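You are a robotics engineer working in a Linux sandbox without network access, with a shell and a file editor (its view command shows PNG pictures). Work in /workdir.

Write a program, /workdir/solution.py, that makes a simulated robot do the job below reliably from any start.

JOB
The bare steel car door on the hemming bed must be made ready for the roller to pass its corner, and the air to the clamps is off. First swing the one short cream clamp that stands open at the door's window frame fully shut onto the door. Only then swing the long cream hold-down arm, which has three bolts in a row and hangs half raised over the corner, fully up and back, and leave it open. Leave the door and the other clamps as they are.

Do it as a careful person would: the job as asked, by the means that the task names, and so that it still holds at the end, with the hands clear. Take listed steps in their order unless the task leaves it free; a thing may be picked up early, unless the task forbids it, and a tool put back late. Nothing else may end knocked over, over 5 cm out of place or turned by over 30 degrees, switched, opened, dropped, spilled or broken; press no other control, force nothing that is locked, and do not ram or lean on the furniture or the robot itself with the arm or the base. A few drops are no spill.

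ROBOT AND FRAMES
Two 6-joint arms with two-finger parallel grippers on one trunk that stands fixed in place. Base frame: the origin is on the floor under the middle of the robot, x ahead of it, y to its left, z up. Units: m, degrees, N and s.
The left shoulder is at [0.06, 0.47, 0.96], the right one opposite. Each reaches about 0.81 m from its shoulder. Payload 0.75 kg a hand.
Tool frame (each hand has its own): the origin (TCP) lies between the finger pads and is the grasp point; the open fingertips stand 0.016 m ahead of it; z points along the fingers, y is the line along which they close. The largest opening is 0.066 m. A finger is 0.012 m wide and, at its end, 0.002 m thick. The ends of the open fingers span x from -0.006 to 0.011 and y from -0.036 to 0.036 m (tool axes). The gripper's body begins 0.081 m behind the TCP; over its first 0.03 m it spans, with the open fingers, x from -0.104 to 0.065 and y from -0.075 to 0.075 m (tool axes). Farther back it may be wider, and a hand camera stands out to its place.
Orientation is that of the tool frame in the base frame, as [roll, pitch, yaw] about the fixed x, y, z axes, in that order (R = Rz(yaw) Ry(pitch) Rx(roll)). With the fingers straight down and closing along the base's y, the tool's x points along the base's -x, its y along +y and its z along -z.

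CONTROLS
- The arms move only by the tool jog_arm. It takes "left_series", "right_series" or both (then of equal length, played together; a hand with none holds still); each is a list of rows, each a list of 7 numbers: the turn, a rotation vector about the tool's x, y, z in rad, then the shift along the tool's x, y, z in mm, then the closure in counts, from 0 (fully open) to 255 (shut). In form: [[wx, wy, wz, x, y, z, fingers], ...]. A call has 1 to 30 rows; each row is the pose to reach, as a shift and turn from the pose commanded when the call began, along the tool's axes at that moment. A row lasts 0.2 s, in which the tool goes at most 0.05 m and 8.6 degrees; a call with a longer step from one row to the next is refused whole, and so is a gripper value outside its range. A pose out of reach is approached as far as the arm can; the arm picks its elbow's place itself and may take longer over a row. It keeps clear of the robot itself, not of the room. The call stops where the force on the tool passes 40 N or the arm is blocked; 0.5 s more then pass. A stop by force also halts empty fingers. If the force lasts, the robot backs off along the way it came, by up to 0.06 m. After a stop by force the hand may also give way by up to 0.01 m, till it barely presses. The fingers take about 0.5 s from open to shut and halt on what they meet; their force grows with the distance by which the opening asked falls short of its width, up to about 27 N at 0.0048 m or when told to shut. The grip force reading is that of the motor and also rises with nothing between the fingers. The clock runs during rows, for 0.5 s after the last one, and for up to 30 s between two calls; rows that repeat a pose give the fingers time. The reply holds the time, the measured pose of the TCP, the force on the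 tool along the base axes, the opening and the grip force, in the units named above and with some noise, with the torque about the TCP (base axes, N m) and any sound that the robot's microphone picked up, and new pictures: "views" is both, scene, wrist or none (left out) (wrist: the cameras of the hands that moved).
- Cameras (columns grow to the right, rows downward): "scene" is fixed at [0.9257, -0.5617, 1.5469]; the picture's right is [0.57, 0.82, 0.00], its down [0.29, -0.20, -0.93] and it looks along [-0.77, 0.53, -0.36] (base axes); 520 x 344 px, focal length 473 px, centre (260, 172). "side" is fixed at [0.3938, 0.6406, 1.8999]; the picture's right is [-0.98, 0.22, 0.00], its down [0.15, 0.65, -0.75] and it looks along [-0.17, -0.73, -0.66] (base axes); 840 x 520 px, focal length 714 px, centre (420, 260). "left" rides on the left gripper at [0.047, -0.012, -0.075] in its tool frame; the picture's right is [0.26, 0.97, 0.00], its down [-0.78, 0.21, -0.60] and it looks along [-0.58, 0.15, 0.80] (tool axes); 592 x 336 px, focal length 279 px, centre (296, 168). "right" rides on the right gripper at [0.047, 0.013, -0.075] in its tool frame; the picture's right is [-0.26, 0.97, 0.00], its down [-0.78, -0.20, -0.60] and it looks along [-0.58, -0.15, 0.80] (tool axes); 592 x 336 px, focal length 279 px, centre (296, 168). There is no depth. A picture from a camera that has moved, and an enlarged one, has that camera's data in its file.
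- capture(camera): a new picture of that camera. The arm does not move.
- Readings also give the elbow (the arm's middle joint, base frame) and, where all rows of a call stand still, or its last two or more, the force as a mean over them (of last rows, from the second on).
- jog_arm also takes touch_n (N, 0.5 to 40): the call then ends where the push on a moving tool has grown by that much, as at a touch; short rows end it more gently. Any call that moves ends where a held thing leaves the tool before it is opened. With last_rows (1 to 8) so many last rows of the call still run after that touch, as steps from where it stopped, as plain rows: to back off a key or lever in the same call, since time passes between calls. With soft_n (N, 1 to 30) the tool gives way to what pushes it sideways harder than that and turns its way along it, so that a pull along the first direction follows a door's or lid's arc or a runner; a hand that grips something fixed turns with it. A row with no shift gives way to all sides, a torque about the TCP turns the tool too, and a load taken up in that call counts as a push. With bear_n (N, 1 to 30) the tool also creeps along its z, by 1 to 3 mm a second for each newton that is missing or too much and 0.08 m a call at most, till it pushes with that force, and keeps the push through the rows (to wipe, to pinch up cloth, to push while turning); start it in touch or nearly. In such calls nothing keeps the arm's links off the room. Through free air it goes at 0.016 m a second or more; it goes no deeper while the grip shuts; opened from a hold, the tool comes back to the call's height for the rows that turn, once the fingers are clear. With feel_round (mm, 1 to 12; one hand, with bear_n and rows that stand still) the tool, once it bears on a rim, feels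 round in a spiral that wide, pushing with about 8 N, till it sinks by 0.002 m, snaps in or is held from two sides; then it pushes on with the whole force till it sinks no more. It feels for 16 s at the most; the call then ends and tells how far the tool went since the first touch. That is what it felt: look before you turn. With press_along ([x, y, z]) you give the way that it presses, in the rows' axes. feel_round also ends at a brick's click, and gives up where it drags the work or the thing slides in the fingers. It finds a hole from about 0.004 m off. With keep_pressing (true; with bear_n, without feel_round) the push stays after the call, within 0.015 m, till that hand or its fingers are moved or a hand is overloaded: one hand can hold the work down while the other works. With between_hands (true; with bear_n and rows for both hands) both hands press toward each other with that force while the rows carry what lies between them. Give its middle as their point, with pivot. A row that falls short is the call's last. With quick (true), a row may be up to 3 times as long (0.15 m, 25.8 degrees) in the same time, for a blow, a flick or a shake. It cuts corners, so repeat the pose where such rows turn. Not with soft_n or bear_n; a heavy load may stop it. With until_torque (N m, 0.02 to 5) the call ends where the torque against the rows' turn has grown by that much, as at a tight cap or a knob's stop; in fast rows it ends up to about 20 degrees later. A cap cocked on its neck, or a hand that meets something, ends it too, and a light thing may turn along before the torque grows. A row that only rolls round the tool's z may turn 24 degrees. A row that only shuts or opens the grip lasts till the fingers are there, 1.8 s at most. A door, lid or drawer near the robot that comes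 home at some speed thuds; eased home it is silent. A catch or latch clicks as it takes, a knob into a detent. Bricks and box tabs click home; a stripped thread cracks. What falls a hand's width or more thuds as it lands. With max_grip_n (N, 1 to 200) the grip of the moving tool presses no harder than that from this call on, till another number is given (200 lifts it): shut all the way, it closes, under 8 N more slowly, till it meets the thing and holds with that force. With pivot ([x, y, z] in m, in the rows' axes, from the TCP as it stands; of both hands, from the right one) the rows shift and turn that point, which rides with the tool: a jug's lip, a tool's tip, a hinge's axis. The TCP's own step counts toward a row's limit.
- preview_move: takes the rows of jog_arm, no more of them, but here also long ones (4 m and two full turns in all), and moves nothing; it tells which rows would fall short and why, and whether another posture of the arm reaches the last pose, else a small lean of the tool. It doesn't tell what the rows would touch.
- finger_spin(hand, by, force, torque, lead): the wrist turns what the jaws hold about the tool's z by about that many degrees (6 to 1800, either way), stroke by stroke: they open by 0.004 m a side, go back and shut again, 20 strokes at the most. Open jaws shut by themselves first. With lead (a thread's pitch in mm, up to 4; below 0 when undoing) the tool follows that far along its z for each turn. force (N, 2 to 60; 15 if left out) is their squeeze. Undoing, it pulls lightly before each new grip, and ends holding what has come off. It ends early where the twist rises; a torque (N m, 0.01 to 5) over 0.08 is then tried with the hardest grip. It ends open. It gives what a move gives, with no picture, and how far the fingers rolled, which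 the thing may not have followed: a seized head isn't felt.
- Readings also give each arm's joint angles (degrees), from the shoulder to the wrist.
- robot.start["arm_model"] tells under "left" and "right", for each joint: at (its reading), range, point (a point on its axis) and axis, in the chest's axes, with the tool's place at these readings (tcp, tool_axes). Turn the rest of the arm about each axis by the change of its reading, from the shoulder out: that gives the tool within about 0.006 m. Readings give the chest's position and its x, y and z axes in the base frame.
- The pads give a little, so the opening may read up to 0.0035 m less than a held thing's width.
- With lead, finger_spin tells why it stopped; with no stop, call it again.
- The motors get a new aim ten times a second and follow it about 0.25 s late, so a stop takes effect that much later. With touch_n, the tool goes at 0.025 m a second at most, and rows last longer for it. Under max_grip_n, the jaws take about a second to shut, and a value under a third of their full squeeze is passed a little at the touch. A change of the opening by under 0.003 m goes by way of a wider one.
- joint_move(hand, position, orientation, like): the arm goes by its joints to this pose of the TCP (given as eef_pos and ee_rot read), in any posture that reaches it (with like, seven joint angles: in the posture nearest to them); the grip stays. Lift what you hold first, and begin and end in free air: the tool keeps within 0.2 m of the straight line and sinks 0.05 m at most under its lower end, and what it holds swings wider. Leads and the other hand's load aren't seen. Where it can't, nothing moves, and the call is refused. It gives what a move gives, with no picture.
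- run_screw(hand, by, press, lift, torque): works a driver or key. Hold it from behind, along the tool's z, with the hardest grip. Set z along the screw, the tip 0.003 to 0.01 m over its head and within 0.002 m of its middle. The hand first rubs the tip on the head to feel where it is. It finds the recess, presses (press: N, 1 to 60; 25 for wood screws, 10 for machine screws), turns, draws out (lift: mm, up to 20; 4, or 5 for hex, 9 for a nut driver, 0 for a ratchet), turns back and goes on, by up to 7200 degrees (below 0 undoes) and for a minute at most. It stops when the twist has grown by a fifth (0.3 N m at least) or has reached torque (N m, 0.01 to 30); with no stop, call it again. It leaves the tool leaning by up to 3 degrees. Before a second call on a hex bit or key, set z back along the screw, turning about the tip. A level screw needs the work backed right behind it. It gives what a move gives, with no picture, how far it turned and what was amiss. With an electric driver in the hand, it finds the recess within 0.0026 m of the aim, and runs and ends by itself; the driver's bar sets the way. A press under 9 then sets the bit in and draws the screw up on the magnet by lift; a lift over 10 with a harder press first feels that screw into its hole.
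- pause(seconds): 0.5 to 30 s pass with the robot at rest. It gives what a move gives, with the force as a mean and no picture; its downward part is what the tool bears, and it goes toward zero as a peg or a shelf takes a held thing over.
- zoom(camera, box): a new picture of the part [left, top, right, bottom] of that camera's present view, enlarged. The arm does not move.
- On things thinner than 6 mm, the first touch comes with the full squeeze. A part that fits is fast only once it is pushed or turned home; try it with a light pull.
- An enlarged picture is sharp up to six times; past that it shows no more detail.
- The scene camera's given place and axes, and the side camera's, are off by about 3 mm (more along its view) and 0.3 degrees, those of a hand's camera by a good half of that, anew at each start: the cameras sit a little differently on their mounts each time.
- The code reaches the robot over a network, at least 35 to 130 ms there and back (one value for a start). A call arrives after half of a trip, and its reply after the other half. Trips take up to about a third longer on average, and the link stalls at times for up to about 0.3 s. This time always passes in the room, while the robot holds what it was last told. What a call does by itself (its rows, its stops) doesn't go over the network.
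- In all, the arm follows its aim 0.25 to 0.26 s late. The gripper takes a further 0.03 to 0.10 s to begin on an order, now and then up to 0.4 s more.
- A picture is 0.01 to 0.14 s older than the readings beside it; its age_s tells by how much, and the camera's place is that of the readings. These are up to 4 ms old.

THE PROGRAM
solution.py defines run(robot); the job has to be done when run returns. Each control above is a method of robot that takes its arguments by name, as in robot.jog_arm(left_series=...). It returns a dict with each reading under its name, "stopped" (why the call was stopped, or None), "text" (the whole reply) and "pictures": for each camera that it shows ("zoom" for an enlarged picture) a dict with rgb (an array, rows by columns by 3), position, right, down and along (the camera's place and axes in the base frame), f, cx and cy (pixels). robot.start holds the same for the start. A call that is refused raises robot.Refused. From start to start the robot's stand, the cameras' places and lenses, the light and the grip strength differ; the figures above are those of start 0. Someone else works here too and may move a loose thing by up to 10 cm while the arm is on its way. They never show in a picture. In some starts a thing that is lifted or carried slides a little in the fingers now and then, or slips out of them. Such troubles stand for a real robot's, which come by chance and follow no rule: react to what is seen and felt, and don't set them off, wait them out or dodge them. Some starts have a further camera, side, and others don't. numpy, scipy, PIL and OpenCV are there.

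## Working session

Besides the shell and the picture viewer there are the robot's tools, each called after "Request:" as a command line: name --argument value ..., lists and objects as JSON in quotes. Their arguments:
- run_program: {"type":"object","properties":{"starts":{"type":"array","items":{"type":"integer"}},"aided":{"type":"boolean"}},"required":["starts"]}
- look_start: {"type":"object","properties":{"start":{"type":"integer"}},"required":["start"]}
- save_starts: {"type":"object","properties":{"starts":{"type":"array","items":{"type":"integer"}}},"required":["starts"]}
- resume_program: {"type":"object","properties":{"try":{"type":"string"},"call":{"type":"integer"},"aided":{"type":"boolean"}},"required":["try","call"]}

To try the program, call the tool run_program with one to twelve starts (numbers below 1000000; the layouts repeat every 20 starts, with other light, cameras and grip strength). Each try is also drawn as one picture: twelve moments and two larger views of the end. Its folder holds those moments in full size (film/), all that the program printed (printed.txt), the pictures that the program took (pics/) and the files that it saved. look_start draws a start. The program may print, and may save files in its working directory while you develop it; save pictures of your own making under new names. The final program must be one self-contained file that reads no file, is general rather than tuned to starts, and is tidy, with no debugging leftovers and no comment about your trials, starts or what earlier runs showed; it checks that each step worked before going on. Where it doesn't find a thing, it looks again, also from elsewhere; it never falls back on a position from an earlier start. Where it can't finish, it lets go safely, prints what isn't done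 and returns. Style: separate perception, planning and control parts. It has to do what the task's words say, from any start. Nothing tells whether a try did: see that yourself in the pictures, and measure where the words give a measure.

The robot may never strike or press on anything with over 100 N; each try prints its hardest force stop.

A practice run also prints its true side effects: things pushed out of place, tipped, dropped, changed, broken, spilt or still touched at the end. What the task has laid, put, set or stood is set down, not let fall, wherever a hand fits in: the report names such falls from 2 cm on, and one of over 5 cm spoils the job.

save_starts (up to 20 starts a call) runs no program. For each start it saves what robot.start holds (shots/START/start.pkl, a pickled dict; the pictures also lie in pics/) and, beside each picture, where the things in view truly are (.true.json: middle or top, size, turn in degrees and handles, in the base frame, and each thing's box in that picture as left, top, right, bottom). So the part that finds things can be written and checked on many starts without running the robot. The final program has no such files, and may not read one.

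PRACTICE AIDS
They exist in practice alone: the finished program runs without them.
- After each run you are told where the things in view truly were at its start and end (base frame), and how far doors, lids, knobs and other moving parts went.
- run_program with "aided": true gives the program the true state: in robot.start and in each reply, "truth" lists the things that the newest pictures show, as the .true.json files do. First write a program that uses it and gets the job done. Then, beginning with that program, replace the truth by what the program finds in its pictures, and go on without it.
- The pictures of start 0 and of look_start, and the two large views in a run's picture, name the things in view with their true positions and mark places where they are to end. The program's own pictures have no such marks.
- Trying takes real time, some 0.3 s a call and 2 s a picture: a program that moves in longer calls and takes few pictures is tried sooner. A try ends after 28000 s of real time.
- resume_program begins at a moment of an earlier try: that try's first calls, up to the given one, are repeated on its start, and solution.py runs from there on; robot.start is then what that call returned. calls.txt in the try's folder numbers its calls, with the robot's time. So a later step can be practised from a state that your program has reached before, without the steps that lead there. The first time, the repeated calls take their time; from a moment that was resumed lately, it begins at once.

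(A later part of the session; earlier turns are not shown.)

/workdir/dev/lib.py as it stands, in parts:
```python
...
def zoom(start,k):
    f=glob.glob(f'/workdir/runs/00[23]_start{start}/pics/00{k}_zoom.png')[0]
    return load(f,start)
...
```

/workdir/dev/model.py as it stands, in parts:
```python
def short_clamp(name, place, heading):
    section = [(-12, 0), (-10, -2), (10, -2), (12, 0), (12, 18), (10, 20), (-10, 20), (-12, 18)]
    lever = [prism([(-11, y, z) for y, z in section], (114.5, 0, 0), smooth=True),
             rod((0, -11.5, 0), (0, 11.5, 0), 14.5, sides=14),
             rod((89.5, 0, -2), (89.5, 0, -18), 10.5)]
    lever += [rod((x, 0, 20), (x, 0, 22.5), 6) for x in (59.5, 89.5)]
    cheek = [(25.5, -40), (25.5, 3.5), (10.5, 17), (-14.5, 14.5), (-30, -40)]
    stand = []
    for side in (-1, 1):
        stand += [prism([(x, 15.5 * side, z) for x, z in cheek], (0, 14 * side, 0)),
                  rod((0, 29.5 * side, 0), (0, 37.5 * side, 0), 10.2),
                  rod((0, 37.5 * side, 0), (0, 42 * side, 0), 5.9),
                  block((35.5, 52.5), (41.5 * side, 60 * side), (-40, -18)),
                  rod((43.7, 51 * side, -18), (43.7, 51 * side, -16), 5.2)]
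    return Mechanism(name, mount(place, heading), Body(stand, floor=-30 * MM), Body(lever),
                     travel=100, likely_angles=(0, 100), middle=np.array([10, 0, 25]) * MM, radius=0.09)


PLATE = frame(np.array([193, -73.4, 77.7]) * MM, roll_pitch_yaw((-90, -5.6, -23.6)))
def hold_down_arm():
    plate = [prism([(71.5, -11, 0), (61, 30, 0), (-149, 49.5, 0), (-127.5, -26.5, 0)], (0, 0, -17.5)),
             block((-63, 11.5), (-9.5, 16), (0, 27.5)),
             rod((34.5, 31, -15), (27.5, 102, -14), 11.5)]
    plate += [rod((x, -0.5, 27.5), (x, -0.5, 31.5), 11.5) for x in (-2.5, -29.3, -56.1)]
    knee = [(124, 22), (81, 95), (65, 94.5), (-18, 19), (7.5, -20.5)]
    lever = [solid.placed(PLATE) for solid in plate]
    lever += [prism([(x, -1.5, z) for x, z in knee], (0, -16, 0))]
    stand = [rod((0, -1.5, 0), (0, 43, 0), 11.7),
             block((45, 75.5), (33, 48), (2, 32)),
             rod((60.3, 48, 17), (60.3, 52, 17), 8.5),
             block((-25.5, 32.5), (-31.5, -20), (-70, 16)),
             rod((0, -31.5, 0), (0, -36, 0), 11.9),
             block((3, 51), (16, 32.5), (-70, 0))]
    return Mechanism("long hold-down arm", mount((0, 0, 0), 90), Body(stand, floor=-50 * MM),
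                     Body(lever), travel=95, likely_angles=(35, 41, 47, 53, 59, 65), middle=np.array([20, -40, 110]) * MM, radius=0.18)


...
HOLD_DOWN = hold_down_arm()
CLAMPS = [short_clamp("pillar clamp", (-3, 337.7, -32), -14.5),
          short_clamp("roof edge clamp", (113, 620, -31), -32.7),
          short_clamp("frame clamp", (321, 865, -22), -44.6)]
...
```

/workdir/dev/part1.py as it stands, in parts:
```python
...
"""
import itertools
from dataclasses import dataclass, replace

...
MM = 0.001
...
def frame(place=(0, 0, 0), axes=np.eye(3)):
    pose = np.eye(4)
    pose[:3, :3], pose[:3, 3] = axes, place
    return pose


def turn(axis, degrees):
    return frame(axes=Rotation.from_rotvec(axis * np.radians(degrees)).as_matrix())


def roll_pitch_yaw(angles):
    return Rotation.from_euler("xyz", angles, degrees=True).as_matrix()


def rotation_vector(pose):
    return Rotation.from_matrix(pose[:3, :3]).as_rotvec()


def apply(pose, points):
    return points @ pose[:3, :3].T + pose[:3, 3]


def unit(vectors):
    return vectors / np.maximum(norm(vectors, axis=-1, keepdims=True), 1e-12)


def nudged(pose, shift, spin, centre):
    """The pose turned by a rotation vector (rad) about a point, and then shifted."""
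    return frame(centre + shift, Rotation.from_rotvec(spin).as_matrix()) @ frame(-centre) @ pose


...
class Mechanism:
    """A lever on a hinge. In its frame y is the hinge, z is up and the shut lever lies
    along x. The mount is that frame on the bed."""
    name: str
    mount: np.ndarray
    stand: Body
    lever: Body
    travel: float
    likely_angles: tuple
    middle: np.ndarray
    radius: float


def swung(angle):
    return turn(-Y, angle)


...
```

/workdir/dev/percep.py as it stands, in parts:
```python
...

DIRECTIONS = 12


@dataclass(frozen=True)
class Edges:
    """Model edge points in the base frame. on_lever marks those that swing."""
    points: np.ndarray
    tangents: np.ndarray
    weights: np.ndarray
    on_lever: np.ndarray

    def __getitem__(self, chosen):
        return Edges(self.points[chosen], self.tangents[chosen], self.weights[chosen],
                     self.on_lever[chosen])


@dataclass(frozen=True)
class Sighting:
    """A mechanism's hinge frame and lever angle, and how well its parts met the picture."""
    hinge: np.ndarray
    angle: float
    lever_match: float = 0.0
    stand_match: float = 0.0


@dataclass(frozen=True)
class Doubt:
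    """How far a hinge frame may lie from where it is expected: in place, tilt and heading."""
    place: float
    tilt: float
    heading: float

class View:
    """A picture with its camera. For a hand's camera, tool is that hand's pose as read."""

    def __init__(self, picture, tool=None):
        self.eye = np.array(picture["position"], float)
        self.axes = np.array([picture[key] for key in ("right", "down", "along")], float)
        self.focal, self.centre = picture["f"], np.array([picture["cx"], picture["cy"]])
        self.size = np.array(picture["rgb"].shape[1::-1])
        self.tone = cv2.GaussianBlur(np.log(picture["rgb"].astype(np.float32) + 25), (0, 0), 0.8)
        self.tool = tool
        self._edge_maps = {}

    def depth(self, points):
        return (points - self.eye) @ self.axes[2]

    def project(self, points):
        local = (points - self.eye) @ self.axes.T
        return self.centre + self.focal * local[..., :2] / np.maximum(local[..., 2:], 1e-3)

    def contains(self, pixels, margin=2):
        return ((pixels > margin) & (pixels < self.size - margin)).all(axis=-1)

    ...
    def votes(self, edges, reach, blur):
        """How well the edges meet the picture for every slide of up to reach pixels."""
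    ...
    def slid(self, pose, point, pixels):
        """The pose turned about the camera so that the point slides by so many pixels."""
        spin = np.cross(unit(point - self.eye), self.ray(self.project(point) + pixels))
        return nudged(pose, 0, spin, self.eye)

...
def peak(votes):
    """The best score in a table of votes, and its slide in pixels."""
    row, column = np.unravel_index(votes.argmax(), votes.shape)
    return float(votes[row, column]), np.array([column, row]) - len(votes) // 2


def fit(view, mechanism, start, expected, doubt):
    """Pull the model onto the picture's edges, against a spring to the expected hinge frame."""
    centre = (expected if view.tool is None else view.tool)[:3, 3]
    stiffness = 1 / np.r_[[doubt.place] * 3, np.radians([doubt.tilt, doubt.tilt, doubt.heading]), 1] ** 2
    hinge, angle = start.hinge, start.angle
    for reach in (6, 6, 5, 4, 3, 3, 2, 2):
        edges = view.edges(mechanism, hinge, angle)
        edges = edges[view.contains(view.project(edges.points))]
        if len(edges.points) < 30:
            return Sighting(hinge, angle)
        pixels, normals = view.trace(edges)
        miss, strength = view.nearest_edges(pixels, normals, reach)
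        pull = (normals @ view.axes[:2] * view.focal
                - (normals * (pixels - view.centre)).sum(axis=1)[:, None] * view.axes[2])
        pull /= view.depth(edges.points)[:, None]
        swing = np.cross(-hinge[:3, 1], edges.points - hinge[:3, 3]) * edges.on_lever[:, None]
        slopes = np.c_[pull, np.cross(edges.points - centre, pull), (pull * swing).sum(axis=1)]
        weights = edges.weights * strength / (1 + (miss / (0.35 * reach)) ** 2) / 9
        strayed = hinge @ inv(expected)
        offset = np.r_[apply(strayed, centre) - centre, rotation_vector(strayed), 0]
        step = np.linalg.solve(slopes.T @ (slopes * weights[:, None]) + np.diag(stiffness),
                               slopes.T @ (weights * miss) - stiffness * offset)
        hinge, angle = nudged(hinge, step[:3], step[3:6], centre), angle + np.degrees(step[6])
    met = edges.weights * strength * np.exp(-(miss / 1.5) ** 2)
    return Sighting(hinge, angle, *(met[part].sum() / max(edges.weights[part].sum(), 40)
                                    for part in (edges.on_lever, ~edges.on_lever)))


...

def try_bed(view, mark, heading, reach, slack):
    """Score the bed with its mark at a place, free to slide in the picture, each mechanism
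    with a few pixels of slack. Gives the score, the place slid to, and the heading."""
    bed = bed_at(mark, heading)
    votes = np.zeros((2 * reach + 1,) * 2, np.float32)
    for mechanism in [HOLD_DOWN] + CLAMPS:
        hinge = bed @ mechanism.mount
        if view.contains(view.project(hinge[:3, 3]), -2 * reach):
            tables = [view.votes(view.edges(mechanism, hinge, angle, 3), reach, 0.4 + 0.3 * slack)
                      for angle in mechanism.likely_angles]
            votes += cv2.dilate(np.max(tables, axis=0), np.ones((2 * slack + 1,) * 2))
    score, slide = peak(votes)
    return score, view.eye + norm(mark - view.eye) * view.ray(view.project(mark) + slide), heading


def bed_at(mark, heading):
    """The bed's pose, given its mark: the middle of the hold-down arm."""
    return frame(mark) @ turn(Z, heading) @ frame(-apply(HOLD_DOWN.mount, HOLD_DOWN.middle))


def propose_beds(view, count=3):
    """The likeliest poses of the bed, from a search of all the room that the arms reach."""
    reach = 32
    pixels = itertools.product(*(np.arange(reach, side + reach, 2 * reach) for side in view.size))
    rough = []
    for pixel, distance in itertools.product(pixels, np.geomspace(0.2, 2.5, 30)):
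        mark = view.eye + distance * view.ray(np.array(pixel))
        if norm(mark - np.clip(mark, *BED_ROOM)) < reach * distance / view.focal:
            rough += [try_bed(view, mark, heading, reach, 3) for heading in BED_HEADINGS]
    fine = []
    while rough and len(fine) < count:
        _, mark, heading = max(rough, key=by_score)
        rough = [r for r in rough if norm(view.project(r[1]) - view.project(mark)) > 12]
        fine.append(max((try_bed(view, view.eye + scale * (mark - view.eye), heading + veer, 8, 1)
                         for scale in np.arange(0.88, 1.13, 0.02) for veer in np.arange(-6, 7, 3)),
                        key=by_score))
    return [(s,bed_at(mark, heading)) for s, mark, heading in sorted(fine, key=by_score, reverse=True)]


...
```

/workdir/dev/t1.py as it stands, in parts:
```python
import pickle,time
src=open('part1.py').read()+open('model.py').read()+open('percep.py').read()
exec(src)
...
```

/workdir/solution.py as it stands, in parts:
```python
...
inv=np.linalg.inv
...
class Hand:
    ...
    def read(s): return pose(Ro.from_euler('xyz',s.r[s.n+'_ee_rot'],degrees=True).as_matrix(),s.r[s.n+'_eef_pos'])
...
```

View /tmp/a.png

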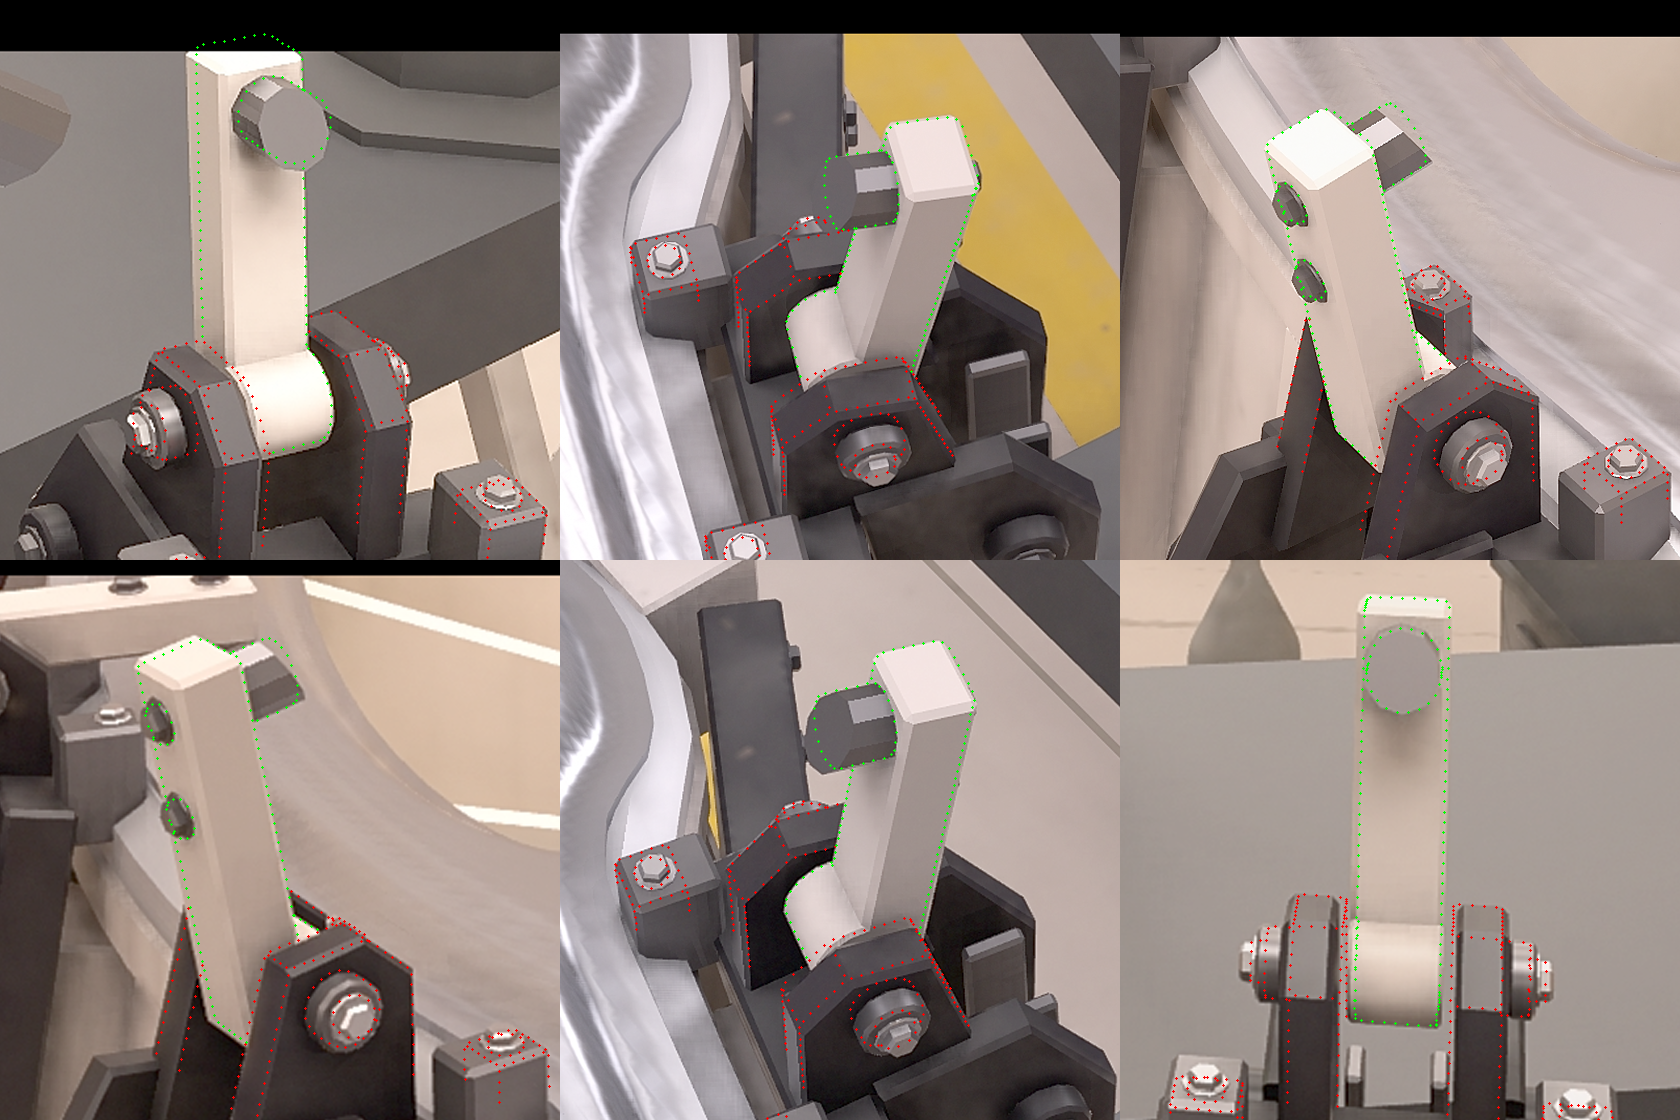

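```bash
cd /workdir/dev; cp percep.py percep_old.py; python3 - <<'E'
s=open('percep.py').read()
a=s.index('@dataclass(frozen=True)\nclass Sighting'); b=s.index('class View:')
s=s[:a]+'''@dataclass(frozen=True)
class Sighting:
    """A mechanism's hinge frame and lever angle. Match is the share of the lever's edges
    that the picture shows; evidence counts all edges met beyond what chance would meet."""
    hinge: np.ndarray
    angle: float
    match: float = 0.0
    evidence: float = 0.0

    @property
    def trusted(self):
        return self.match > LEAST_MATCH and self.evidence > LEAST_EVIDENCE


@dataclass(frozen=True)
class Doubt:
    """How far a hinge frame may lie from where it is expected: in place, tilt and heading."""
    place: float
    tilt: float
    heading: float


FIXED_CAMERA_DOUBT = Doubt(0.015, 0.4, 3)
HAND_CAMERA_DOUBT = Doubt(0.012, 4, 4)


'''+s[b:]
s=s.replace('DIRECTIONS = 12\n','DIRECTIONS = 12\nCHANCE_MATCH, LEAST_MATCH, LEAST_EVIDENCE = 0.2, 0.33, 15\n')
s=s.replace('''        self.tool = tool
''','''        self.tool = tool
        self.doubt = FIXED_CAMERA_DOUBT if tool is None else HAND_CAMERA_DOUBT
''')
s=s.replace('def fit(view, mechanism, start, expected, doubt):','def fit(view, mechanism, start, expected):')
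s=s.replace('''    centre = (expected if view.tool is None else view.tool)[:3, 3]
''','''    centre, doubt = (expected if view.tool is None else view.tool)[:3, 3], view.doubt
''')
a=s.index('    return Sighting(hinge, angle, *(met'); b=s.index('def try_bed')
s=s[:a]+'''    match = met[edges.on_lever].sum() / max(edges.weights[edges.on_lever].sum(), 40)
    return Sighting(hinge, angle, match, (met - CHANCE_MATCH * edges.weights).sum())


def sight(view, mechanism, expected, span):
    """Find a mechanism near its expected hinge frame, with the lever in a span of angles."""
    middle, doubt = apply(expected, mechanism.middle), view.doubt
    distance, ray = norm(middle - view.eye), unit(middle - view.eye)
    scale = view.focal / distance
    reach = int(min(80, 2 * (scale * doubt.place + view.focal * np.radians(doubt.tilt)) + 4))
    rolls = np.radians([-1.3 * doubt.tilt, 0, 1.3 * doubt.tilt] if doubt.tilt > 2 else [0])
    depths = (-1.3 * doubt.place, 0, 1.3 * doubt.place)
    angles = np.linspace(*span, 2 + int(np.radians(span[1] - span[0]) * mechanism.length * scale / 8))
    guesses = []
    for roll, deeper, angle in itertools.product(rolls, depths, angles):
        hinge = nudged(expected, deeper * ray, roll * ray, middle)
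        edges = view.edges(mechanism, hinge, angle, every=2)
        score, slide = peak(view.votes(edges, reach, max(1.0, 1.2 * MM * scale)))
        guesses.append((score, Sighting(view.slid(hinge, middle, slide), angle)))
    fits = [fit(view, mechanism, guess, expected) for _, guess in sorted(guesses, key=by_score)[-5:]]
    return max(fits, key=lambda found: found.evidence)


'''+s[b:]
s=s.replace("return [(s,bed_at(mark, heading)) for s, mark, heading in","return [bed_at(mark, heading) for _, mark, heading in")
s+='''

def levelled(pose, centre):
    """The pose turned about a point until its z is upright."""
    return nudged(pose, 0, np.cross(pose[:3, 2], Z), centre)


def close_up(robot, camera, view, mechanism, hinge):
    """An enlarged view of a mechanism, or None if it lies outside the camera's view."""
    middle = apply(hinge, mechanism.middle)
    pixel = view.project(middle)
    if view.depth(middle) < 0.05 or not view.contains(pixel):
        return None
    half = view.size / 2 * np.clip(view.focal / view.depth(middle) / CLOSE_UP_SCALE, 1 / 6, 1)
    pixel = np.clip(pixel, half, view.size - half)
    box = [int(side) for side in np.r_[pixel - half, pixel + half]]
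    return View(robot.zoom(camera=camera, box=box)["pictures"]["zoom"], view.tool)


def sight_close_up(robot, camera, view, mechanism, bed, span):
    hinge = bed @ mechanism.mount
    enlarged = close_up(robot, camera, view, mechanism, hinge)
    return Sighting(hinge, 0) if enlarged is None else sight(enlarged, mechanism, hinge, span)


def find_bed(robot, camera, view):
    """The bed's pose, the hold-down arm's angle and the clamps, the likeliest to stand open
    first; or None if this view doesn't show the hold-down arm."""
    for proposed in propose_beds(view):
        arm = sight_close_up(robot, camera, view, HOLD_DOWN, proposed, HALF_RAISED)
        if arm.trusted:
            centre = (arm.hinge if view.tool is None else view.tool)[:3, 3]
            bed = arm.hinge @ inv(HOLD_DOWN.mount)

            def openness(clamp):
                seen = sight_close_up(robot, camera, view, clamp, bed, (0, clamp.travel))
                return seen.angle if seen.trusted else clamp.travel / 2

            return levelled(bed, centre), arm.angle, sorted(CLAMPS, key=openness, reverse=True)
    return None
'''
s=s.replace('DIRECTIONS = 12\n','DIRECTIONS = 12\nCLOSE_UP_SCALE = 1100\n')
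open('percep.py','w').write(s)
m=open('model.py').read()
m=m.replace("radius=0.09","length=0.1").replace("radius=0.18","length=0.28")
m+="HALF_RAISED = (32, 68)\n"
open('model.py','w').write(m)
p=open('part1.py').read()
p=p.replace("    radius: float\n","    length: float\n").replace("from dataclasses import dataclass, replace","from dataclasses import dataclass")
open('part1.py','w').write(p)
E
cat > plan.py <<'E'

# ------------------------------------------------------------------------------ planning

FINGERTIP = np.array([2.5, 0, 16]) * MM
PUSH_POINT = np.array([74, 0, 21]) * MM
GRIP_ON_BLOCK = PLATE @ frame(np.array([-8, 3, 24]) * MM) @ turn(Y, 180)
BLOCK_WIDTHS = (0.021, 0.034)
FACING_BED = turn(Z, -90)


def pitched(place, pitch):
    """A tool pose whose fingers point along x, pitched below the level, and close along y."""
    return frame(place) @ turn(Y, 90 + pitch)


def drawn_back(pose, distance):
    return pose @ frame(-distance * Z)


def straight(start, goal, step):
    """Poses along the straight line to the goal, at most a step and 6 degrees apart."""
    spin = rotation_vector(inv(start) @ goal)
    shift = goal[:3, 3] - start[:3, 3]
    count = int(max(norm(shift) / step, np.degrees(norm(spin)) / 6)) + 1
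    return [frame(start[:3, 3] + part * shift, start[:3, :3] @ Rotation.from_rotvec(part * spin).as_matrix())
            for part in np.arange(1, count + 1) / count]


def survey_pose(side):
    """High over the robot's own stand, with the hand's camera looking out over the bed."""
    return pitched((0.16, 0.3 if side == "left" else -0.3, 1.32), 65)


class ClampPlan:
    """Tool poses for pushing a short clamp shut with the tips of the shut fingers."""
    goal = 0

    def __init__(self, mechanism, bed):
        self.mechanism, self.hinge = mechanism, bed @ mechanism.mount
        self.gate = self.hinge @ pitched((-0.105, 0, 0.165), 65)

    def viewpoints(self, angle):
        behind = [pitched((-0.105, 0, 0.085), 65)] + [pitched((-0.125, aside, 0.12), 65)
                                                      for aside in (0.03, -0.03)]
        above = [pitched((-0.05, 0, 0.13), 80)]
        return [self.hinge @ pose for pose in (behind + above if angle > 45 else above + behind)]

    def on_lever(self, angle, gap=0):
        tip = apply(swung(angle), PUSH_POINT + gap * Z)
        return self.hinge @ pitched(tip, 70 - 0.15 * angle) @ frame(-FINGERTIP)

    def lifted(self, pose):
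        """Straight above the pose, out of the lever's sweep."""
        return frame((self.hinge[2, 3] + 0.135 - pose[2, 3]) * Z) @ pose


class HoldDownPlan:
    """Tool poses for swinging the hold-down arm by the block that bears its three bolts."""
    goal = HOLD_DOWN.travel

    def __init__(self, bed):
        self.mechanism, self.hinge = HOLD_DOWN, bed @ HOLD_DOWN.mount
        self.gate = self.hinge @ FACING_BED @ pitched((-0.16, -0.1, 0.23), 65)

    def viewpoints(self, angle):
        before_lever = 0.145 - 0.002 * angle
        return [self.hinge @ FACING_BED @ pitched((ahead, before_lever + aside, up), 65)
                for ahead, aside, up in ((-0.15, 0, 0.2), (-0.17, 0.04, 0.23), (-0.17, -0.04, 0.18))]

    def on_lever(self, angle, gap=0):
        return drawn_back(self.hinge @ swung(angle) @ GRIP_ON_BLOCK, gap)

    def block_viewpoint(self, angle):
        return self.on_lever(angle, 0.07) @ turn(Y, 25)


def angle_reached(plan, pose):
    """The lever angle at which the plan brings the tool nearest to this pose."""
    angles = np.arange(-30, plan.mechanism.travel + 30, 0.2)
    return min(angles, key=lambda angle: norm(plan.on_lever(angle)[:3, 3] - pose[:3, 3]))


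def degrees_per_metre(plan):
    return 1 / norm(plan.on_lever(1)[:3, 3] - plan.on_lever(0)[:3, 3])
E
cat > control.py <<'E'


# ------------------------------------------------------------------------------- control

OPEN, SHUT = 0, 255
MOST_ROWS = 30
FAST, SLOW, ON_LEVER = 0.03, 0.008, 0.004
ATTEMPTS = 4
SEEN_AT_GOAL = 5


class Trouble(Exception):
    """A step didn't work."""


class Hand:
    """One arm, steered by where its camera says that the tool truly is. Offset and twist
    lead from the reading to the true pose; lead makes up for the sag of the joints."""

    def __init__(self, robot, side):
        self.robot, self.side, self.reply = robot, side, robot.start
        self.commanded = self.reading
        self.rest = frame(-0.08 * X) @ self.reading
        self.offset, self.twist, self.lead = np.zeros(3), np.eye(4), np.zeros(3)
        self.closure = OPEN

    @property
    def reading(self):
        return frame(self.reply[f"{self.side}_eef_pos"], roll_pitch_yaw(self.reply[f"{self.side}_ee_rot"]))

    @property
    def pose(self):
        return frame(self.offset) @ self.reading @ self.twist

    @property
    def opening(self):
        return self.reply[f"{self.side}_grip_width"]

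    def calibrate(self, true_pose):
        self.offset = true_pose[:3, 3] - self.reading[:3, 3]
        self.twist = frame(axes=self.reading[:3, :3].T @ true_pose[:3, :3])

    def play(self, commands, **options):
        """Play commanded poses, one a row. False if the robot stopped on the way."""
        for first in range(0, len(commands), MOST_ROWS):
            part = commands[first:first + MOST_ROWS]
            steps = [inv(self.commanded) @ command for command in part]
            rows = [np.r_[rotation_vector(step), step[:3, 3] / MM].tolist() + [self.closure] for step in steps]
            self.reply = self.robot.jog_arm(**{f"{self.side}_series": rows}, **options)
            self.commanded = self.reading if self.reply["stopped"] else part[-1]
            if self.reply["stopped"]:
                return False
        return True

    def follow(self, path, step, dwell=0):
        """Go through true poses. False if the robot stopped on the way."""
        commands = [self.commanded]
        for pose in path:
            commands += straight(commands[-1], frame(self.lead - self.offset) @ pose @ inv(self.twist), step)
        return self.play(commands[1:] + commands[-1:] * dwell)

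    def move(self, goal, step=FAST, within=0.015):
        """Go straight to a pose through free air, and correct until the tool is there."""
        for _ in range(4):
            if not self.follow([goal], step, dwell=2):
                raise Trouble(f"the {self.side} hand was stopped: {self.reply['stopped']}")
            miss = goal[:3, 3] - self.pose[:3, 3]
            if norm(miss) < within:
                return
            if norm(miss) > 0.04:
                break
            self.lead += 0.8 * miss
        if norm(miss) > 0.015:
            self.commanded, self.lead = self.reading, np.zeros(3)
            raise Trouble(f"the {self.side} hand fell {norm(miss):.3f} m short")

    def steer(self, goal, axis):
        """Lean the next commands against a drift along one axis."""
        self.lead += 0.7 * axis * (axis @ (goal[:3, 3] - self.pose[:3, 3]))

    def grip(self, closure):
        self.closure = closure
        self.play([self.commanded] * 3, max_grip_n=20)

    def view(self):
        self.reply = self.robot.pause(seconds=0.5)
        return View(self.robot.capture(camera=self.side)["pictures"][self.side], self.reading)


def survey(robot, hands):
    """Find the bed: in the fixed cameras, then with the arms moved, then with the hands'."""
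    fixed = [camera for camera in ("scene", "side") if camera in robot.start["pictures"]]

    def views():
        for camera in fixed:
            yield camera, View(robot.start["pictures"][camera])
        for hand in hands.values():
            hand.move(survey_pose(hand.side))
        for camera in fixed:
            yield camera, View(robot.capture(camera=camera)["pictures"][camera])
        for hand in hands.values():
            yield hand.side, hand.view()

    for camera, view in views():
        found = find_bed(robot, camera, view)
        if found:
            return found
    raise Trouble("no camera shows the hemming bed")


def look(hand, plan, span):
    """Sight the plan's mechanism from where the hand is."""
    view = hand.view()
    return sight(view, plan.mechanism, hand.reading @ inv(hand.pose) @ plan.hinge, span)


def inspect(hand, plan, angle):
    """Measure the lever's angle with the hand's camera, and the hand's true pose with it."""
    for viewpoint in plan.viewpoints(angle):
        hand.move(viewpoint)
        seen = look(hand, plan, (max(angle - 60, 0), plan.mechanism.travel))
        if seen.trusted:
            hand.calibrate(plan.hinge @ inv(seen.hinge) @ hand.reading)
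            return seen.angle
    raise Trouble(f"the {hand.side} hand's camera doesn't find the {plan.mechanism.name}")


def swing(hand, plan, angle, after_leg):
    """Carry the lever along its arc, and on in short legs until it stalls at its stop.
    Gives the angle reached, and whether the stop was felt."""
    per_metre = degrees_per_metre(plan) * np.sign(plan.goal - plan.mechanism.travel / 2)
    aim, stops, progress = angle, 0, []
    while stops < ATTEMPTS and (aim - plan.goal) / per_metre < 0.045:
        leg = np.clip((plan.goal - aim) / per_metre - 2 * ON_LEVER, ON_LEVER, 10 * ON_LEVER)
        aims = aim + per_metre * np.linspace(0, leg, 1 + round(leg / ON_LEVER))[1:]
        went_through = hand.follow([plan.on_lever(a) for a in aims], SLOW)
        angle = angle_reached(plan, hand.pose)
        after_leg(angle)
        if not went_through:
            aim, stops, progress = angle, stops + 1, []
            continue
        aim, progress = aims[-1], progress + [angle / per_metre]
        if len(progress) > 3 and progress[-1] - progress[-4] < 0.003:
            hand.follow([plan.on_lever(angle + 0.005 * per_metre)], SLOW)
            return angle, True
    return angle, False


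def push_clamp(hand, plan, angle):
    def keep_on_lever(reached):
        hand.steer(plan.on_lever(reached), plan.hinge[:3, 1])

    try:
        hand.move(plan.on_lever(angle, gap=0.035))
        hand.grip(SHUT)
        hand.move(plan.on_lever(angle, gap=0.015), SLOW, within=0.004)
        return swing(hand, plan, angle, keep_on_lever)
    finally:
        hand.follow([plan.lifted(hand.pose)], FAST / 2, dwell=2)
        hand.grip(OPEN)


def raise_hold_down(hand, plan, angle):
    def check_grip(_=None):
        if not BLOCK_WIDTHS[0] < hand.opening < BLOCK_WIDTHS[1]:
            raise Trouble("the fingers aren't on the hold-down arm's block")

    hand.move(plan.block_viewpoint(angle))
    seen = look(hand, plan, (angle - 2, angle + 2))
    if seen.trusted:
        hand.calibrate(plan.hinge @ swung(angle - seen.angle) @ inv(seen.hinge) @ hand.reading)
    try:
        hand.move(plan.on_lever(angle, gap=0.04), SLOW, within=0.008)
        hand.move(plan.on_lever(angle), SLOW, within=0.004)
        hand.grip(SHUT)
        check_grip()
        return swing(hand, plan, angle, check_grip)
    finally:
        hand.grip(OPEN)
        hand.follow([plan.on_lever(angle_reached(plan, hand.pose), gap=0.07)], SLOW, dwell=2)


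def work(hand, plan, angle, stroke):
    """Repeat a stroke until the lever has been both felt and seen at its goal."""
    for _ in range(ATTEMPTS):
        try:
            angle, felt_stop = stroke(hand, plan, angle)
        except Trouble as trouble:
            print(f"{plan.mechanism.name}: {trouble}")
            felt_stop = False
        angle = inspect(hand, plan, angle)
        if felt_stop and abs(angle - plan.goal) < SEEN_AT_GOAL:
            return
    raise Trouble(f"the {plan.mechanism.name} stays at about {angle:.0f} degrees")


@contextmanager
def hand_at(hands, plan):
    """Bring the nearer hand to the plan's gate, and afterwards back to rest by that gate."""
    hand = hands["left" if plan.hinge[1, 3] > 0 else "right"]
    hand.move(plan.gate)
    try:
        yield hand
    finally:
        hand.move(plan.gate)
        hand.move(hand.rest)


def shut_open_clamp(hands, bed, clamps):
    for clamp in clamps:
        plan = ClampPlan(clamp, bed)
        with hand_at(hands, plan) as hand:
            angle = inspect(hand, plan, clamp.travel / 2)
            if angle > clamp.travel / 4:
                return work(hand, plan, angle, push_clamp)
    raise Trouble("no short clamp is seen to stand open")


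def open_hold_down(hands, bed, angle):
    plan = HoldDownPlan(bed)
    with hand_at(hands, plan) as hand:
        work(hand, plan, inspect(hand, plan, angle), raise_hold_down)


def run(robot):
    hands = {side: Hand(robot, side) for side in ("right", "left")}
    to_do = ["shut the open clamp", "swing the hold-down arm back"]
    try:
        bed, angle, clamps = survey(robot, hands)
        shut_open_clamp(hands, bed, clamps)
        to_do.pop(0)
        open_hold_down(hands, bed, angle)
        print("Done: the clamp is shut and the hold-down arm is open.")
    except (Trouble, robot.Refused) as trouble:
        print(f"Not done: {' and '.join(to_do)} ({trouble}).")
E
sed -i 's/^import itertools$/import itertools\nfrom contextlib import contextmanager/' part1.py
cat > spy.py <<'E'


# ===== development wrapper =====
import pickle, time as _t
np.set_printoptions(precision=1,suppress=True,linewidth=250)
_LOG=[]; _TR={}; _PIC=[None]; _OPT=globals().get('_OPT',{})
class _Spy:
    def __init__(s,r):
        s._r=r; s.start=r.start; s.Refused=r.Refused; s.note(r.start); s.fmax=0
        if _OPT.get('noside'): s.start=dict(r.start,pictures={k:v for k,v in r.start['pictures'].items() if k!='side'})
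        if _OPT.get('nofixed'): s.start=dict(r.start,pictures={k:v for k,v in r.start['pictures'].items() if k not in('side','scene')})
    def note(s,r):
        for t in r.get('truth',[]) or []:
            if t['name'][:4] in('pill','long'): _TR[t['name'][:4]]=t
    def __getattr__(s,n):
        f=getattr(s._r,n)
        def g(**k):
            r=f(**k); s.note(r); return r
        return g
_play=Hand.play
def _play2(h,c,**o):
    want=c[-1]; ok=_play(h,c,**o); M=h.reading; F=np.array(h.reply[h.side+'_contact_force'])
    import sys; fr=sys._getframe(1); names=[]
    while fr and len(names)<3: names.append(fr.f_code.co_name); fr=fr.f_back
    print('  %s %-28s n%-2d t%5.1f at'%(h.side[0],'<'.join(names)[:28],len(c),h.reply['time']),M[:3,3]*1000,'err',(M[:3,3]-want[:3,3])*1000,np.degrees(rotation_vector(M@inv(want))),'F %.0f'%norm(F),F,'w%.1f'%(h.opening*1000),h.reply['stopped'] or '')
    _LOG.append(('play',h.side,names,M,want,F,h.reply[h.side+'_joint angles'],h.reply['stopped']))
    return ok
Hand.play=_play2
_vi=View.__init__
def _vi2(v,p,tool=None): _vi(v,p,tool); v.pic=p
View.__init__=_vi2
_sight=sight
def sight(view,m,expected,span):
    t0=_t.time(); s=_sight(view,m,expected,span); tr=_TR.get(m.name[:4],{})
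    print('SIGHT',m.name[:6],'hand' if view.tool is not None else 'fixed','ang %.1f'%s.angle,'true',tr.get('now'),'m %.2f ev %.0f'%(s.match,s.evidence),'OK' if s.trusted else 'NO','hinge',s.hinge[:3,3]*1000,'moved',(s.hinge[:3,3]-expected[:3,3])*1000,np.degrees(rotation_vector(s.hinge@inv(expected))),'%.1fs'%(_t.time()-t0))
    _LOG.append(('sight',m.name,view.pic,view.tool,expected,span,s.hinge,s.angle,s.match,s.evidence,tr.get('now'),tr.get('pivot')))
    return s
_cal=Hand.calibrate
def _cal2(h,p): _cal(h,p); print('CAL',h.side,h.offset*1000,np.degrees(rotation_vector(h.twist)))
Hand.calibrate=_cal2
_ar=angle_reached
def angle_reached(plan,pose):
    a=_ar(plan,pose); print('      angle %.1f'%a,'off',(inv(plan.hinge)[:3,:3]@(pose[:3,3]-plan.on_lever(a)[:3,3]))*1000); return a
_run=run
def run(robot):
    try: _run(_Spy(robot))
    finally:
        pickle.dump(_LOG,open('log.pkl','wb'))
        P=[l for l in _LOG if l[0]=='play']
        print('.'*1500)
        print('SUM stops',[(l[1],l[2][1]) for l in P if l[7]],'Fmax',{s:round(max([norm(l[5]) for l in P if l[1]==s]+[0])) for s in('left','right')},'sights',[(l[1][0],round(l[7]),round(l[8],2),round(l[9])) for l in _LOG if l[0]=='sight'])
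E
cat > build.sh <<'E'
#!/bin/bash
# build.sh [dev [options]]
cd /workdir/dev
cat part1.py model.py percep.py plan.py control.py > final.py
if [ "$1" = dev ]; then (cat final.py; echo "_OPT=dict($2)"; cat spy.py) > ../solution.py; else cp final.py ../solution.py; fi
python3 -c "import ast;ast.parse(open('../solution.py').read())" && wc -l ../solution.py
E
chmod +x build.sh; sed -i "/print('.'\*1500)/d" spy.py; ./build.sh dev; python3 -c "
exec(open('final.py').read())
np.set_printoptions(precision=3,suppress=True)
p=HoldDownPlan(np.eye(4)); print(p.on_lever(56), degrees_per_metre(p))
u,v,n=np.array([[0.39840187269210764, 0.038951496439539886, -0.916383505286156], [0.4293674342337239, 0.8749459901263646, 0.22385960060123408], [0.8105057398038403, -0.4826513185384619, 0.3318556168849847]]).T
print(np.c_[-u,v,-n], np.array([73.4,43.5,203.4])/1000+u*-0.008+v*.003+n*.024)
print(p.viewpoints(56)[0],p.gate)
"
```

```text
848 ../solution.py
[[-0.398  0.039  0.916  0.048]
 [-0.429  0.875 -0.224  0.048]
 [-0.811 -0.482 -0.332  0.203]
 [ 0.     0.     0.     1.   ]] 274.02991302361573
[[-0.398  0.039  0.916]
 [-0.429  0.875 -0.224]
 [-0.811 -0.483 -0.332]] [0.048 0.048 0.203]
[[-0.906  0.     0.423 -0.15 ]
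 [ 0.     1.     0.     0.033]
 [-0.423  0.    -0.906  0.2  ]
 [ 0.     0.     0.     1.   ]] [[-0.906  0.     0.423 -0.16 ]
 [ 0.     1.     0.    -0.1  ]
 [-0.423  0.    -0.906  0.23 ]
 [ 0.     0.     0.     1.   ]]
```

Request:
run_program --starts '[4,8]' --aided true

```text
start 4: the program ran to its end; ended at 111 s after 62 calls; force stops 0; side effects: none; picture: runs/007_start4/film.png
truly, at the start (base frame, m): pillar clamp middle [0.384, 0.114, 1.01], turned to 100.0 degrees (shut 0.0, open 100.0); long hold-down arm middle [0.446, -0.198, 1.138], turned to 56.0 degrees (shut 0.0, open 95.0); roof edge clamp middle [0.546, 0.372, 0.979], turned to -0.2 degrees (shut 0.0, open 100.0); left guide roller middle [0.14, 0.8, 0.982], turned to 0.0 degrees (shut 0.0, open 360.0); left guide roller middle [0.08, 0.794, 0.974], turned to 0.0 degrees (shut 0.0, open 360.0); right guide roller middle [0.12, -0.83, 0.987], turned to -0.0 degrees (shut 0.0, open 360.0)
truly, at the end (base frame, m): pillar clamp middle [0.435, 0.1, 0.978], turned to 0.1 degrees (shut 0.0, open 100.0); long hold-down arm middle [0.446, -0.289, 1.126], turned to 95.0 degrees (shut 0.0, open 95.0); left guide roller middle [0.14, 0.8, 0.982], turned to 0.0 degrees (shut 0.0, open 360.0); roof edge clamp middle [0.546, 0.372, 0.979], turned to -0.1 degrees (shut 0.0, open 100.0); left guide roller middle [0.08, 0.794, 0.974], turned to 0.0 degrees (shut 0.0, open 360.0); right guide roller middle [0.12, -0.83, 0.987], turned to -0.0 degrees (shut 0.0, open 360.0); left guide roller middle [0.02, 0.787, 0.962], turned to 0.0 degrees (shut 0.0, open 360.0)
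truly, parts that move: pillar clamp turns from 0 (shut) to 100 (open) degrees: 100 at the start, 0.1 to 100 on the way, 0.1 at the end; long hold-down arm turns from 0 (shut) to 95 (open) degrees: 56 at the start, 55.1 to 95 on the way, 95 at the end; roof edge clamp turns from 0 (shut) to 100 (open) degrees: -0.2 at the start, -0.2 to -0.1 on the way, -0.1 at the end; left guide roller turns from 0 (shut) to 360 (open) degrees: 0 at the start, 0 to 0 on the way, 0 at the end; left guide roller turns from 0 (shut) to 360 (open) degrees: 0 at the start, 0 to 0 on the way, 0 at the end; right guide roller turns from 0 (shut) to 360 (open) degrees: -0 at the start, -0 to -0 on the way, -0 at the end; left guide roller turns from 0 (shut) to 360 (open) degrees: 0 at the start, 0 to 0 on the way, 0 at the end; hinge side clamp turns from 0 (shut) to 100 (open) degrees: 0.2 at the start, 0.2 to 0.3 on the way, 0.3 at the end
10.6] w28.1 
      angle 88.2 off [-1.9  0.2  4.9]
  r follow<swing<raise_hold_down n4  t 90.8 at [ 443.2 -305.7 1198.6] err [-3.4 -1.3  6.9] [-0.7 -0.6 -0.2] F 14 [-8.5  2.3 10.6] w28.1 
      angle 93.0 off [-2.3  0.3  5.6]
  r follow<swing<raise_hold_down n1  t 91.7 at [ 443.3 -309.2 1197.1] err [-3.3 -1.1  7. ] [-0.8 -0.6 -0.3] F 15 [-9.2  1.7 11.6] w28.1 
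      angle 94.0 off [-2.5  0.2  5.6]
  r follow<swing<raise_hold_down n1  t 92.5 at [ 443.1 -314.4 1195.2] err [-3.5 -2.7  6.8] [-0.5 -0.7 -0.3] F 13 [-7.8  1.1 10.3] w28.1 
      angle 95.4 off [-3.   0.4  5.9]
  r follow<swing<raise_hold_down n1  t 93.3 at [ 443.4 -316.3 1194.5] err [-3.2 -1.   7.9] [-0.6 -1.   0.3] F 14 [-8.8  3.  10.8] w27.9 
      angle 96.0 off [-3.   0.1  6.1]
  r follow<swing<raise_hold_down n1  t 94.1 at [ 443.5 -316.8 1194.4] err [-3.1  2.   9.6] [-1.1 -1.4  0.7] F 15 [-5.1  6.7 12.4] w28.2 
      angle 96.2 off [-2.8  0.   6.4]
  r follow<swing<raise_hold_down n1  t 94.9 at [ 443.5 -317.1 1194.3] err [-3.1  5.2 11.4] [-1.2 -1.9  1.2] F 18 [-2.1  9.4 14.7] w28.5 
      angle 96.2 off [-3.1  0.   6.3]
  r follow<swing<raise_hold_down n1  t 95.7 at [ 443.2 -317.1 1194.4] err [-3.4  2.9 10.3] [-0.5 -1.7  1.2] F 4 [-2.  -1.5  3.7] w28.5 
  r grip<raise_hold_down<work    n3  t 97.5 at [ 442.8 -317.1 1194.1] err [-3.8  2.9 10. ] [-0.5 -1.6  1.1] F 5 [-1.3 -2.8 -3.6] w66.1 
      angle 96.2 off [-3.1  0.7  6.1]
  r follow<raise_hold_down<work  n11 t100.3 at [ 385.1 -316.  1208.6] err [ 2.7  2.7 -5.7] [-0.7  0.5 -0. ] F 9 [7.7 4.2 2.8] w66.1 
  r follow<move<inspect          n10 t102.9 at [ 246.9 -270.3 1199.2] err [-1.3 -1.6 -0.8] [-0.5 -0.8  0. ] F 15 [ -2.   -9.1 -11.5] w66.1 
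SIGHT long h hand ang 95.0 true 95.0 m 0.56 ev 232 OK hinge [ 386.1 -208.  1004.2] moved [-6.7  1.8  1.6] [0.9 0.9 0.2] 2.8s
CAL right [ 7.2 -3.7 -2.1] [ 2.6 -0.4  2.9]
  r follow<move<hand_at          n5  t108.5 at [ 234.4 -317.5 1227.9] err [-0.2  5.2 -5. ] [-1.5 -0.1  0.2] F 8 [ 1.2  3.3 -7.4] w66.1 
  r follow<move<hand_at          n8  t110.7 at [ 216.6 -468.5 1162.7] err [ 0.5 -0.8  3.6] [-0.1 -1.  -0.1] F 5 [-1.8  2.1  4.2] w66.1 
Done: the clamp is shut and the hold-down arm is open.
SUM stops [] Fmax {'left': 20, 'right': 32} sights [('l', 56, np.float64(0.7), 268), ('p', 99, np.float64(0.6), 126), ('r', -1, np.float64(0.7), 75), ('p', 103, np.float64(0.58), 130), ('p', -3, np.float64(0.61), 156), ('l', 56, np.float64(0.6), 262), ('l', 56, np.float64(0.61), 109), ('l', 95, np.float64(0.56), 232)]

start 8: the program ran to its end; ended at 102 s after 61 calls; force stops 0; side effects: none; picture: runs/007_start8/film.png
truly, at the start (base frame, m): pillar clamp middle [0.334, 0.114, 1.01], turned to 100.0 degrees (shut 0.0, open 100.0); long hold-down arm middle [0.396, -0.198, 1.138], turned to 56.0 degrees (shut 0.0, open 95.0); roof edge clamp middle [0.496, 0.372, 0.979], turned to -0.2 degrees (shut 0.0, open 100.0); left guide roller middle [0.15, 0.825, 0.993], turned to -0.0 degrees (shut 0.0, open 360.0); left guide roller middle [0.09, 0.8, 0.982], turned to 0.0 degrees (shut 0.0, open 360.0)
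truly, at the end (base frame, m): pillar clamp middle [0.385, 0.1, 0.978], turned to 0.1 degrees (shut 0.0, open 100.0); long hold-down arm middle [0.396, -0.289, 1.126], turned to 95.0 degrees (shut 0.0, open 95.0); roof edge clamp middle [0.496, 0.372, 0.979], turned to -0.1 degrees (shut 0.0, open 100.0); left guide roller middle [0.09, 0.8, 0.982], turned to 0.0 degrees (shut 0.0, open 360.0); left guide roller middle [0.15, 0.825, 0.993], turned to -0.0 degrees (shut 0.0, open 360.0); right guide roller middle [0.07, -0.83, 0.987], turned to -0.0 degrees (shut 0.0, open 360.0); left guide roller middle [0.03, 0.794, 0.974], turned to 0.0 degrees (shut 0.0, open 360.0)
truly, parts that move: pillar clamp turns from 0 (shut) to 100 (open) degrees: 100 at the start, 0.1 to 100 on the way, 0.1 at the end; long hold-down arm turns from 0 (shut) to 95 (open) degrees: 56 at the start, 55.6 to 95 on the way, 95 at the end; roof edge clamp turns from 0 (shut) to 100 (open) degrees: -0.2 at the start, -0.2 to -0.1 on the way, -0.1 at the end; left guide roller turns from 0 (shut) to 360 (open) degrees: -0 at the start, -0 to -0 on the way, -0 at the end; left guide roller turns from 0 (shut) to 360 (open) degrees: 0 at the start, 0 to 0 on the way, 0 at the end; left guide roller turns from 0 (shut) to 360 (open) degrees: 0 at the start, 0 to 0 on the way, 0 at the end; right guide roller turns from 0 (shut) to 360 (open) degrees: -0 at the start, -0 to -0 on the way, -0 at the end
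28.0 
      angle 88.4 off [-1.2  1.4  3.4]
  r follow<swing<raise_hold_down n4  t 82.7 at [ 392.7 -309.4 1197.9] err [-1.1  4.  -2.4] [-0.2  0.5 -0.1] F 12 [-6.3  7.6  6.9] w28.0 
      angle 93.0 off [-1.6  1.   3.9]
  r follow<swing<raise_hold_down n1  t 83.5 at [ 392.5 -313.5 1196.3] err [-1.3  3.6 -2.3] [-0.1  0.5 -0. ] F 12 [-5.9  6.8  7.9] w27.7 
      angle 94.2 off [-1.7  1.2  4.1]
  r follow<swing<raise_hold_down n1  t 84.3 at [ 392.7 -316.4 1195.3] err [-1.1  4.3 -1.6] [-0.2  0.3  0.1] F 11 [-3.6  8.   7.4] w28.3 
      angle 95.0 off [-2.   0.9  4.3]
  r follow<swing<raise_hold_down n1  t 85.0 at [ 392.8 -316.9 1195.3] err [-1.   7.4  0.1] [-0.7 -0.2  1. ] F 16 [-0.4 12.1  9.7] w28.1 
      angle 95.0 off [-2.5  0.8  4.3]
  r follow<swing<raise_hold_down n1  t 85.8 at [ 392.6 -317.3 1195.2] err [-1.2 10.5  1.9] [-1.2 -0.5  1.5] F 21 [ 3.  16.6 12.1] w28.2 
      angle 95.2 off [-2.2  1.   4.6]
  r follow<swing<raise_hold_down n1  t 86.6 at [ 392.7 -317.8 1195.1] err [-1.1 13.5  3.7] [-1.3 -0.9  2.2] F 26 [ 7.9 20.6 13.7] w28.4 
      angle 95.4 off [-2.1  0.9  4.8]
  r follow<swing<raise_hold_down n1  t 87.4 at [ 392.1 -317.6 1195. ] err [-1.7  8.9  1. ] [-0.  -0.9  1.7] F 8 [ 5.8  3.5 -4.2] w28.1 
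  r grip<raise_hold_down<work    n3  t 89.6 at [ 392.2 -317.1 1195.2] err [-1.6  9.4  1.2] [-0.1 -1.   1.8] F 3 [-0.9 -1.6 -2.9] w65.8 
      angle 95.2 off [-2.   1.4  4.6]
  r follow<raise_hold_down<work  n11 t 92.3 at [ 331.2 -319.5 1216.4] err [ 1.5  4.2 -8.1] [-1.4  0.7  0.1] F 8 [ 5.2  0.8 -6.6] w65.8 
  r follow<move<inspect          n10 t 94.9 at [ 194.3 -275.5 1208.1] err [-1.3 -0.3 -0.4] [-0.5 -0.8  0.1] F 14 [ -1.   -7.7 -11.5] w65.8 
SIGHT long h hand ang 95.2 true 95.0 m 0.61 ev 259 OK hinge [ 333.5 -215.3 1001.8] moved [-6.8 -0.6  0.6] [0.2 0.8 0. ] 2.2s
CAL right [ 7.8 -1.3 -0.2] [ 1.6 -1.1  3.8]
  r follow<move<hand_at          n5  t 99.7 at [ 180.1 -323.8 1234.6] err [-1.4  6.7 -6.3] [-1.7 -0.2  0.1] F 8 [-0.6  4.1 -6.9] w65.8 
  r follow<move<hand_at          n8  t101.8 at [ 210.3 -474.1 1169.8] err [-2.4  0.6  4.7] [-0.1 -1.5  0. ] F 6 [-2.   2.9  4.9] w65.8 
Done: the clamp is shut and the hold-down arm is open.
SUM stops [] Fmax {'left': 35, 'right': 26} sights [('l', 56, np.float64(0.65), 246), ('p', 99, np.float64(0.57), 115), ('r', 0, np.float64(0.61), 118), ('p', 103, np.float64(0.58), 124), ('p', -4, np.float64(0.61), 145), ('l', 56, np.float64(0.64), 281), ('l', 56, np.float64(0.64), 118), ('l', 95, np.float64(0.61), 259)]
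```

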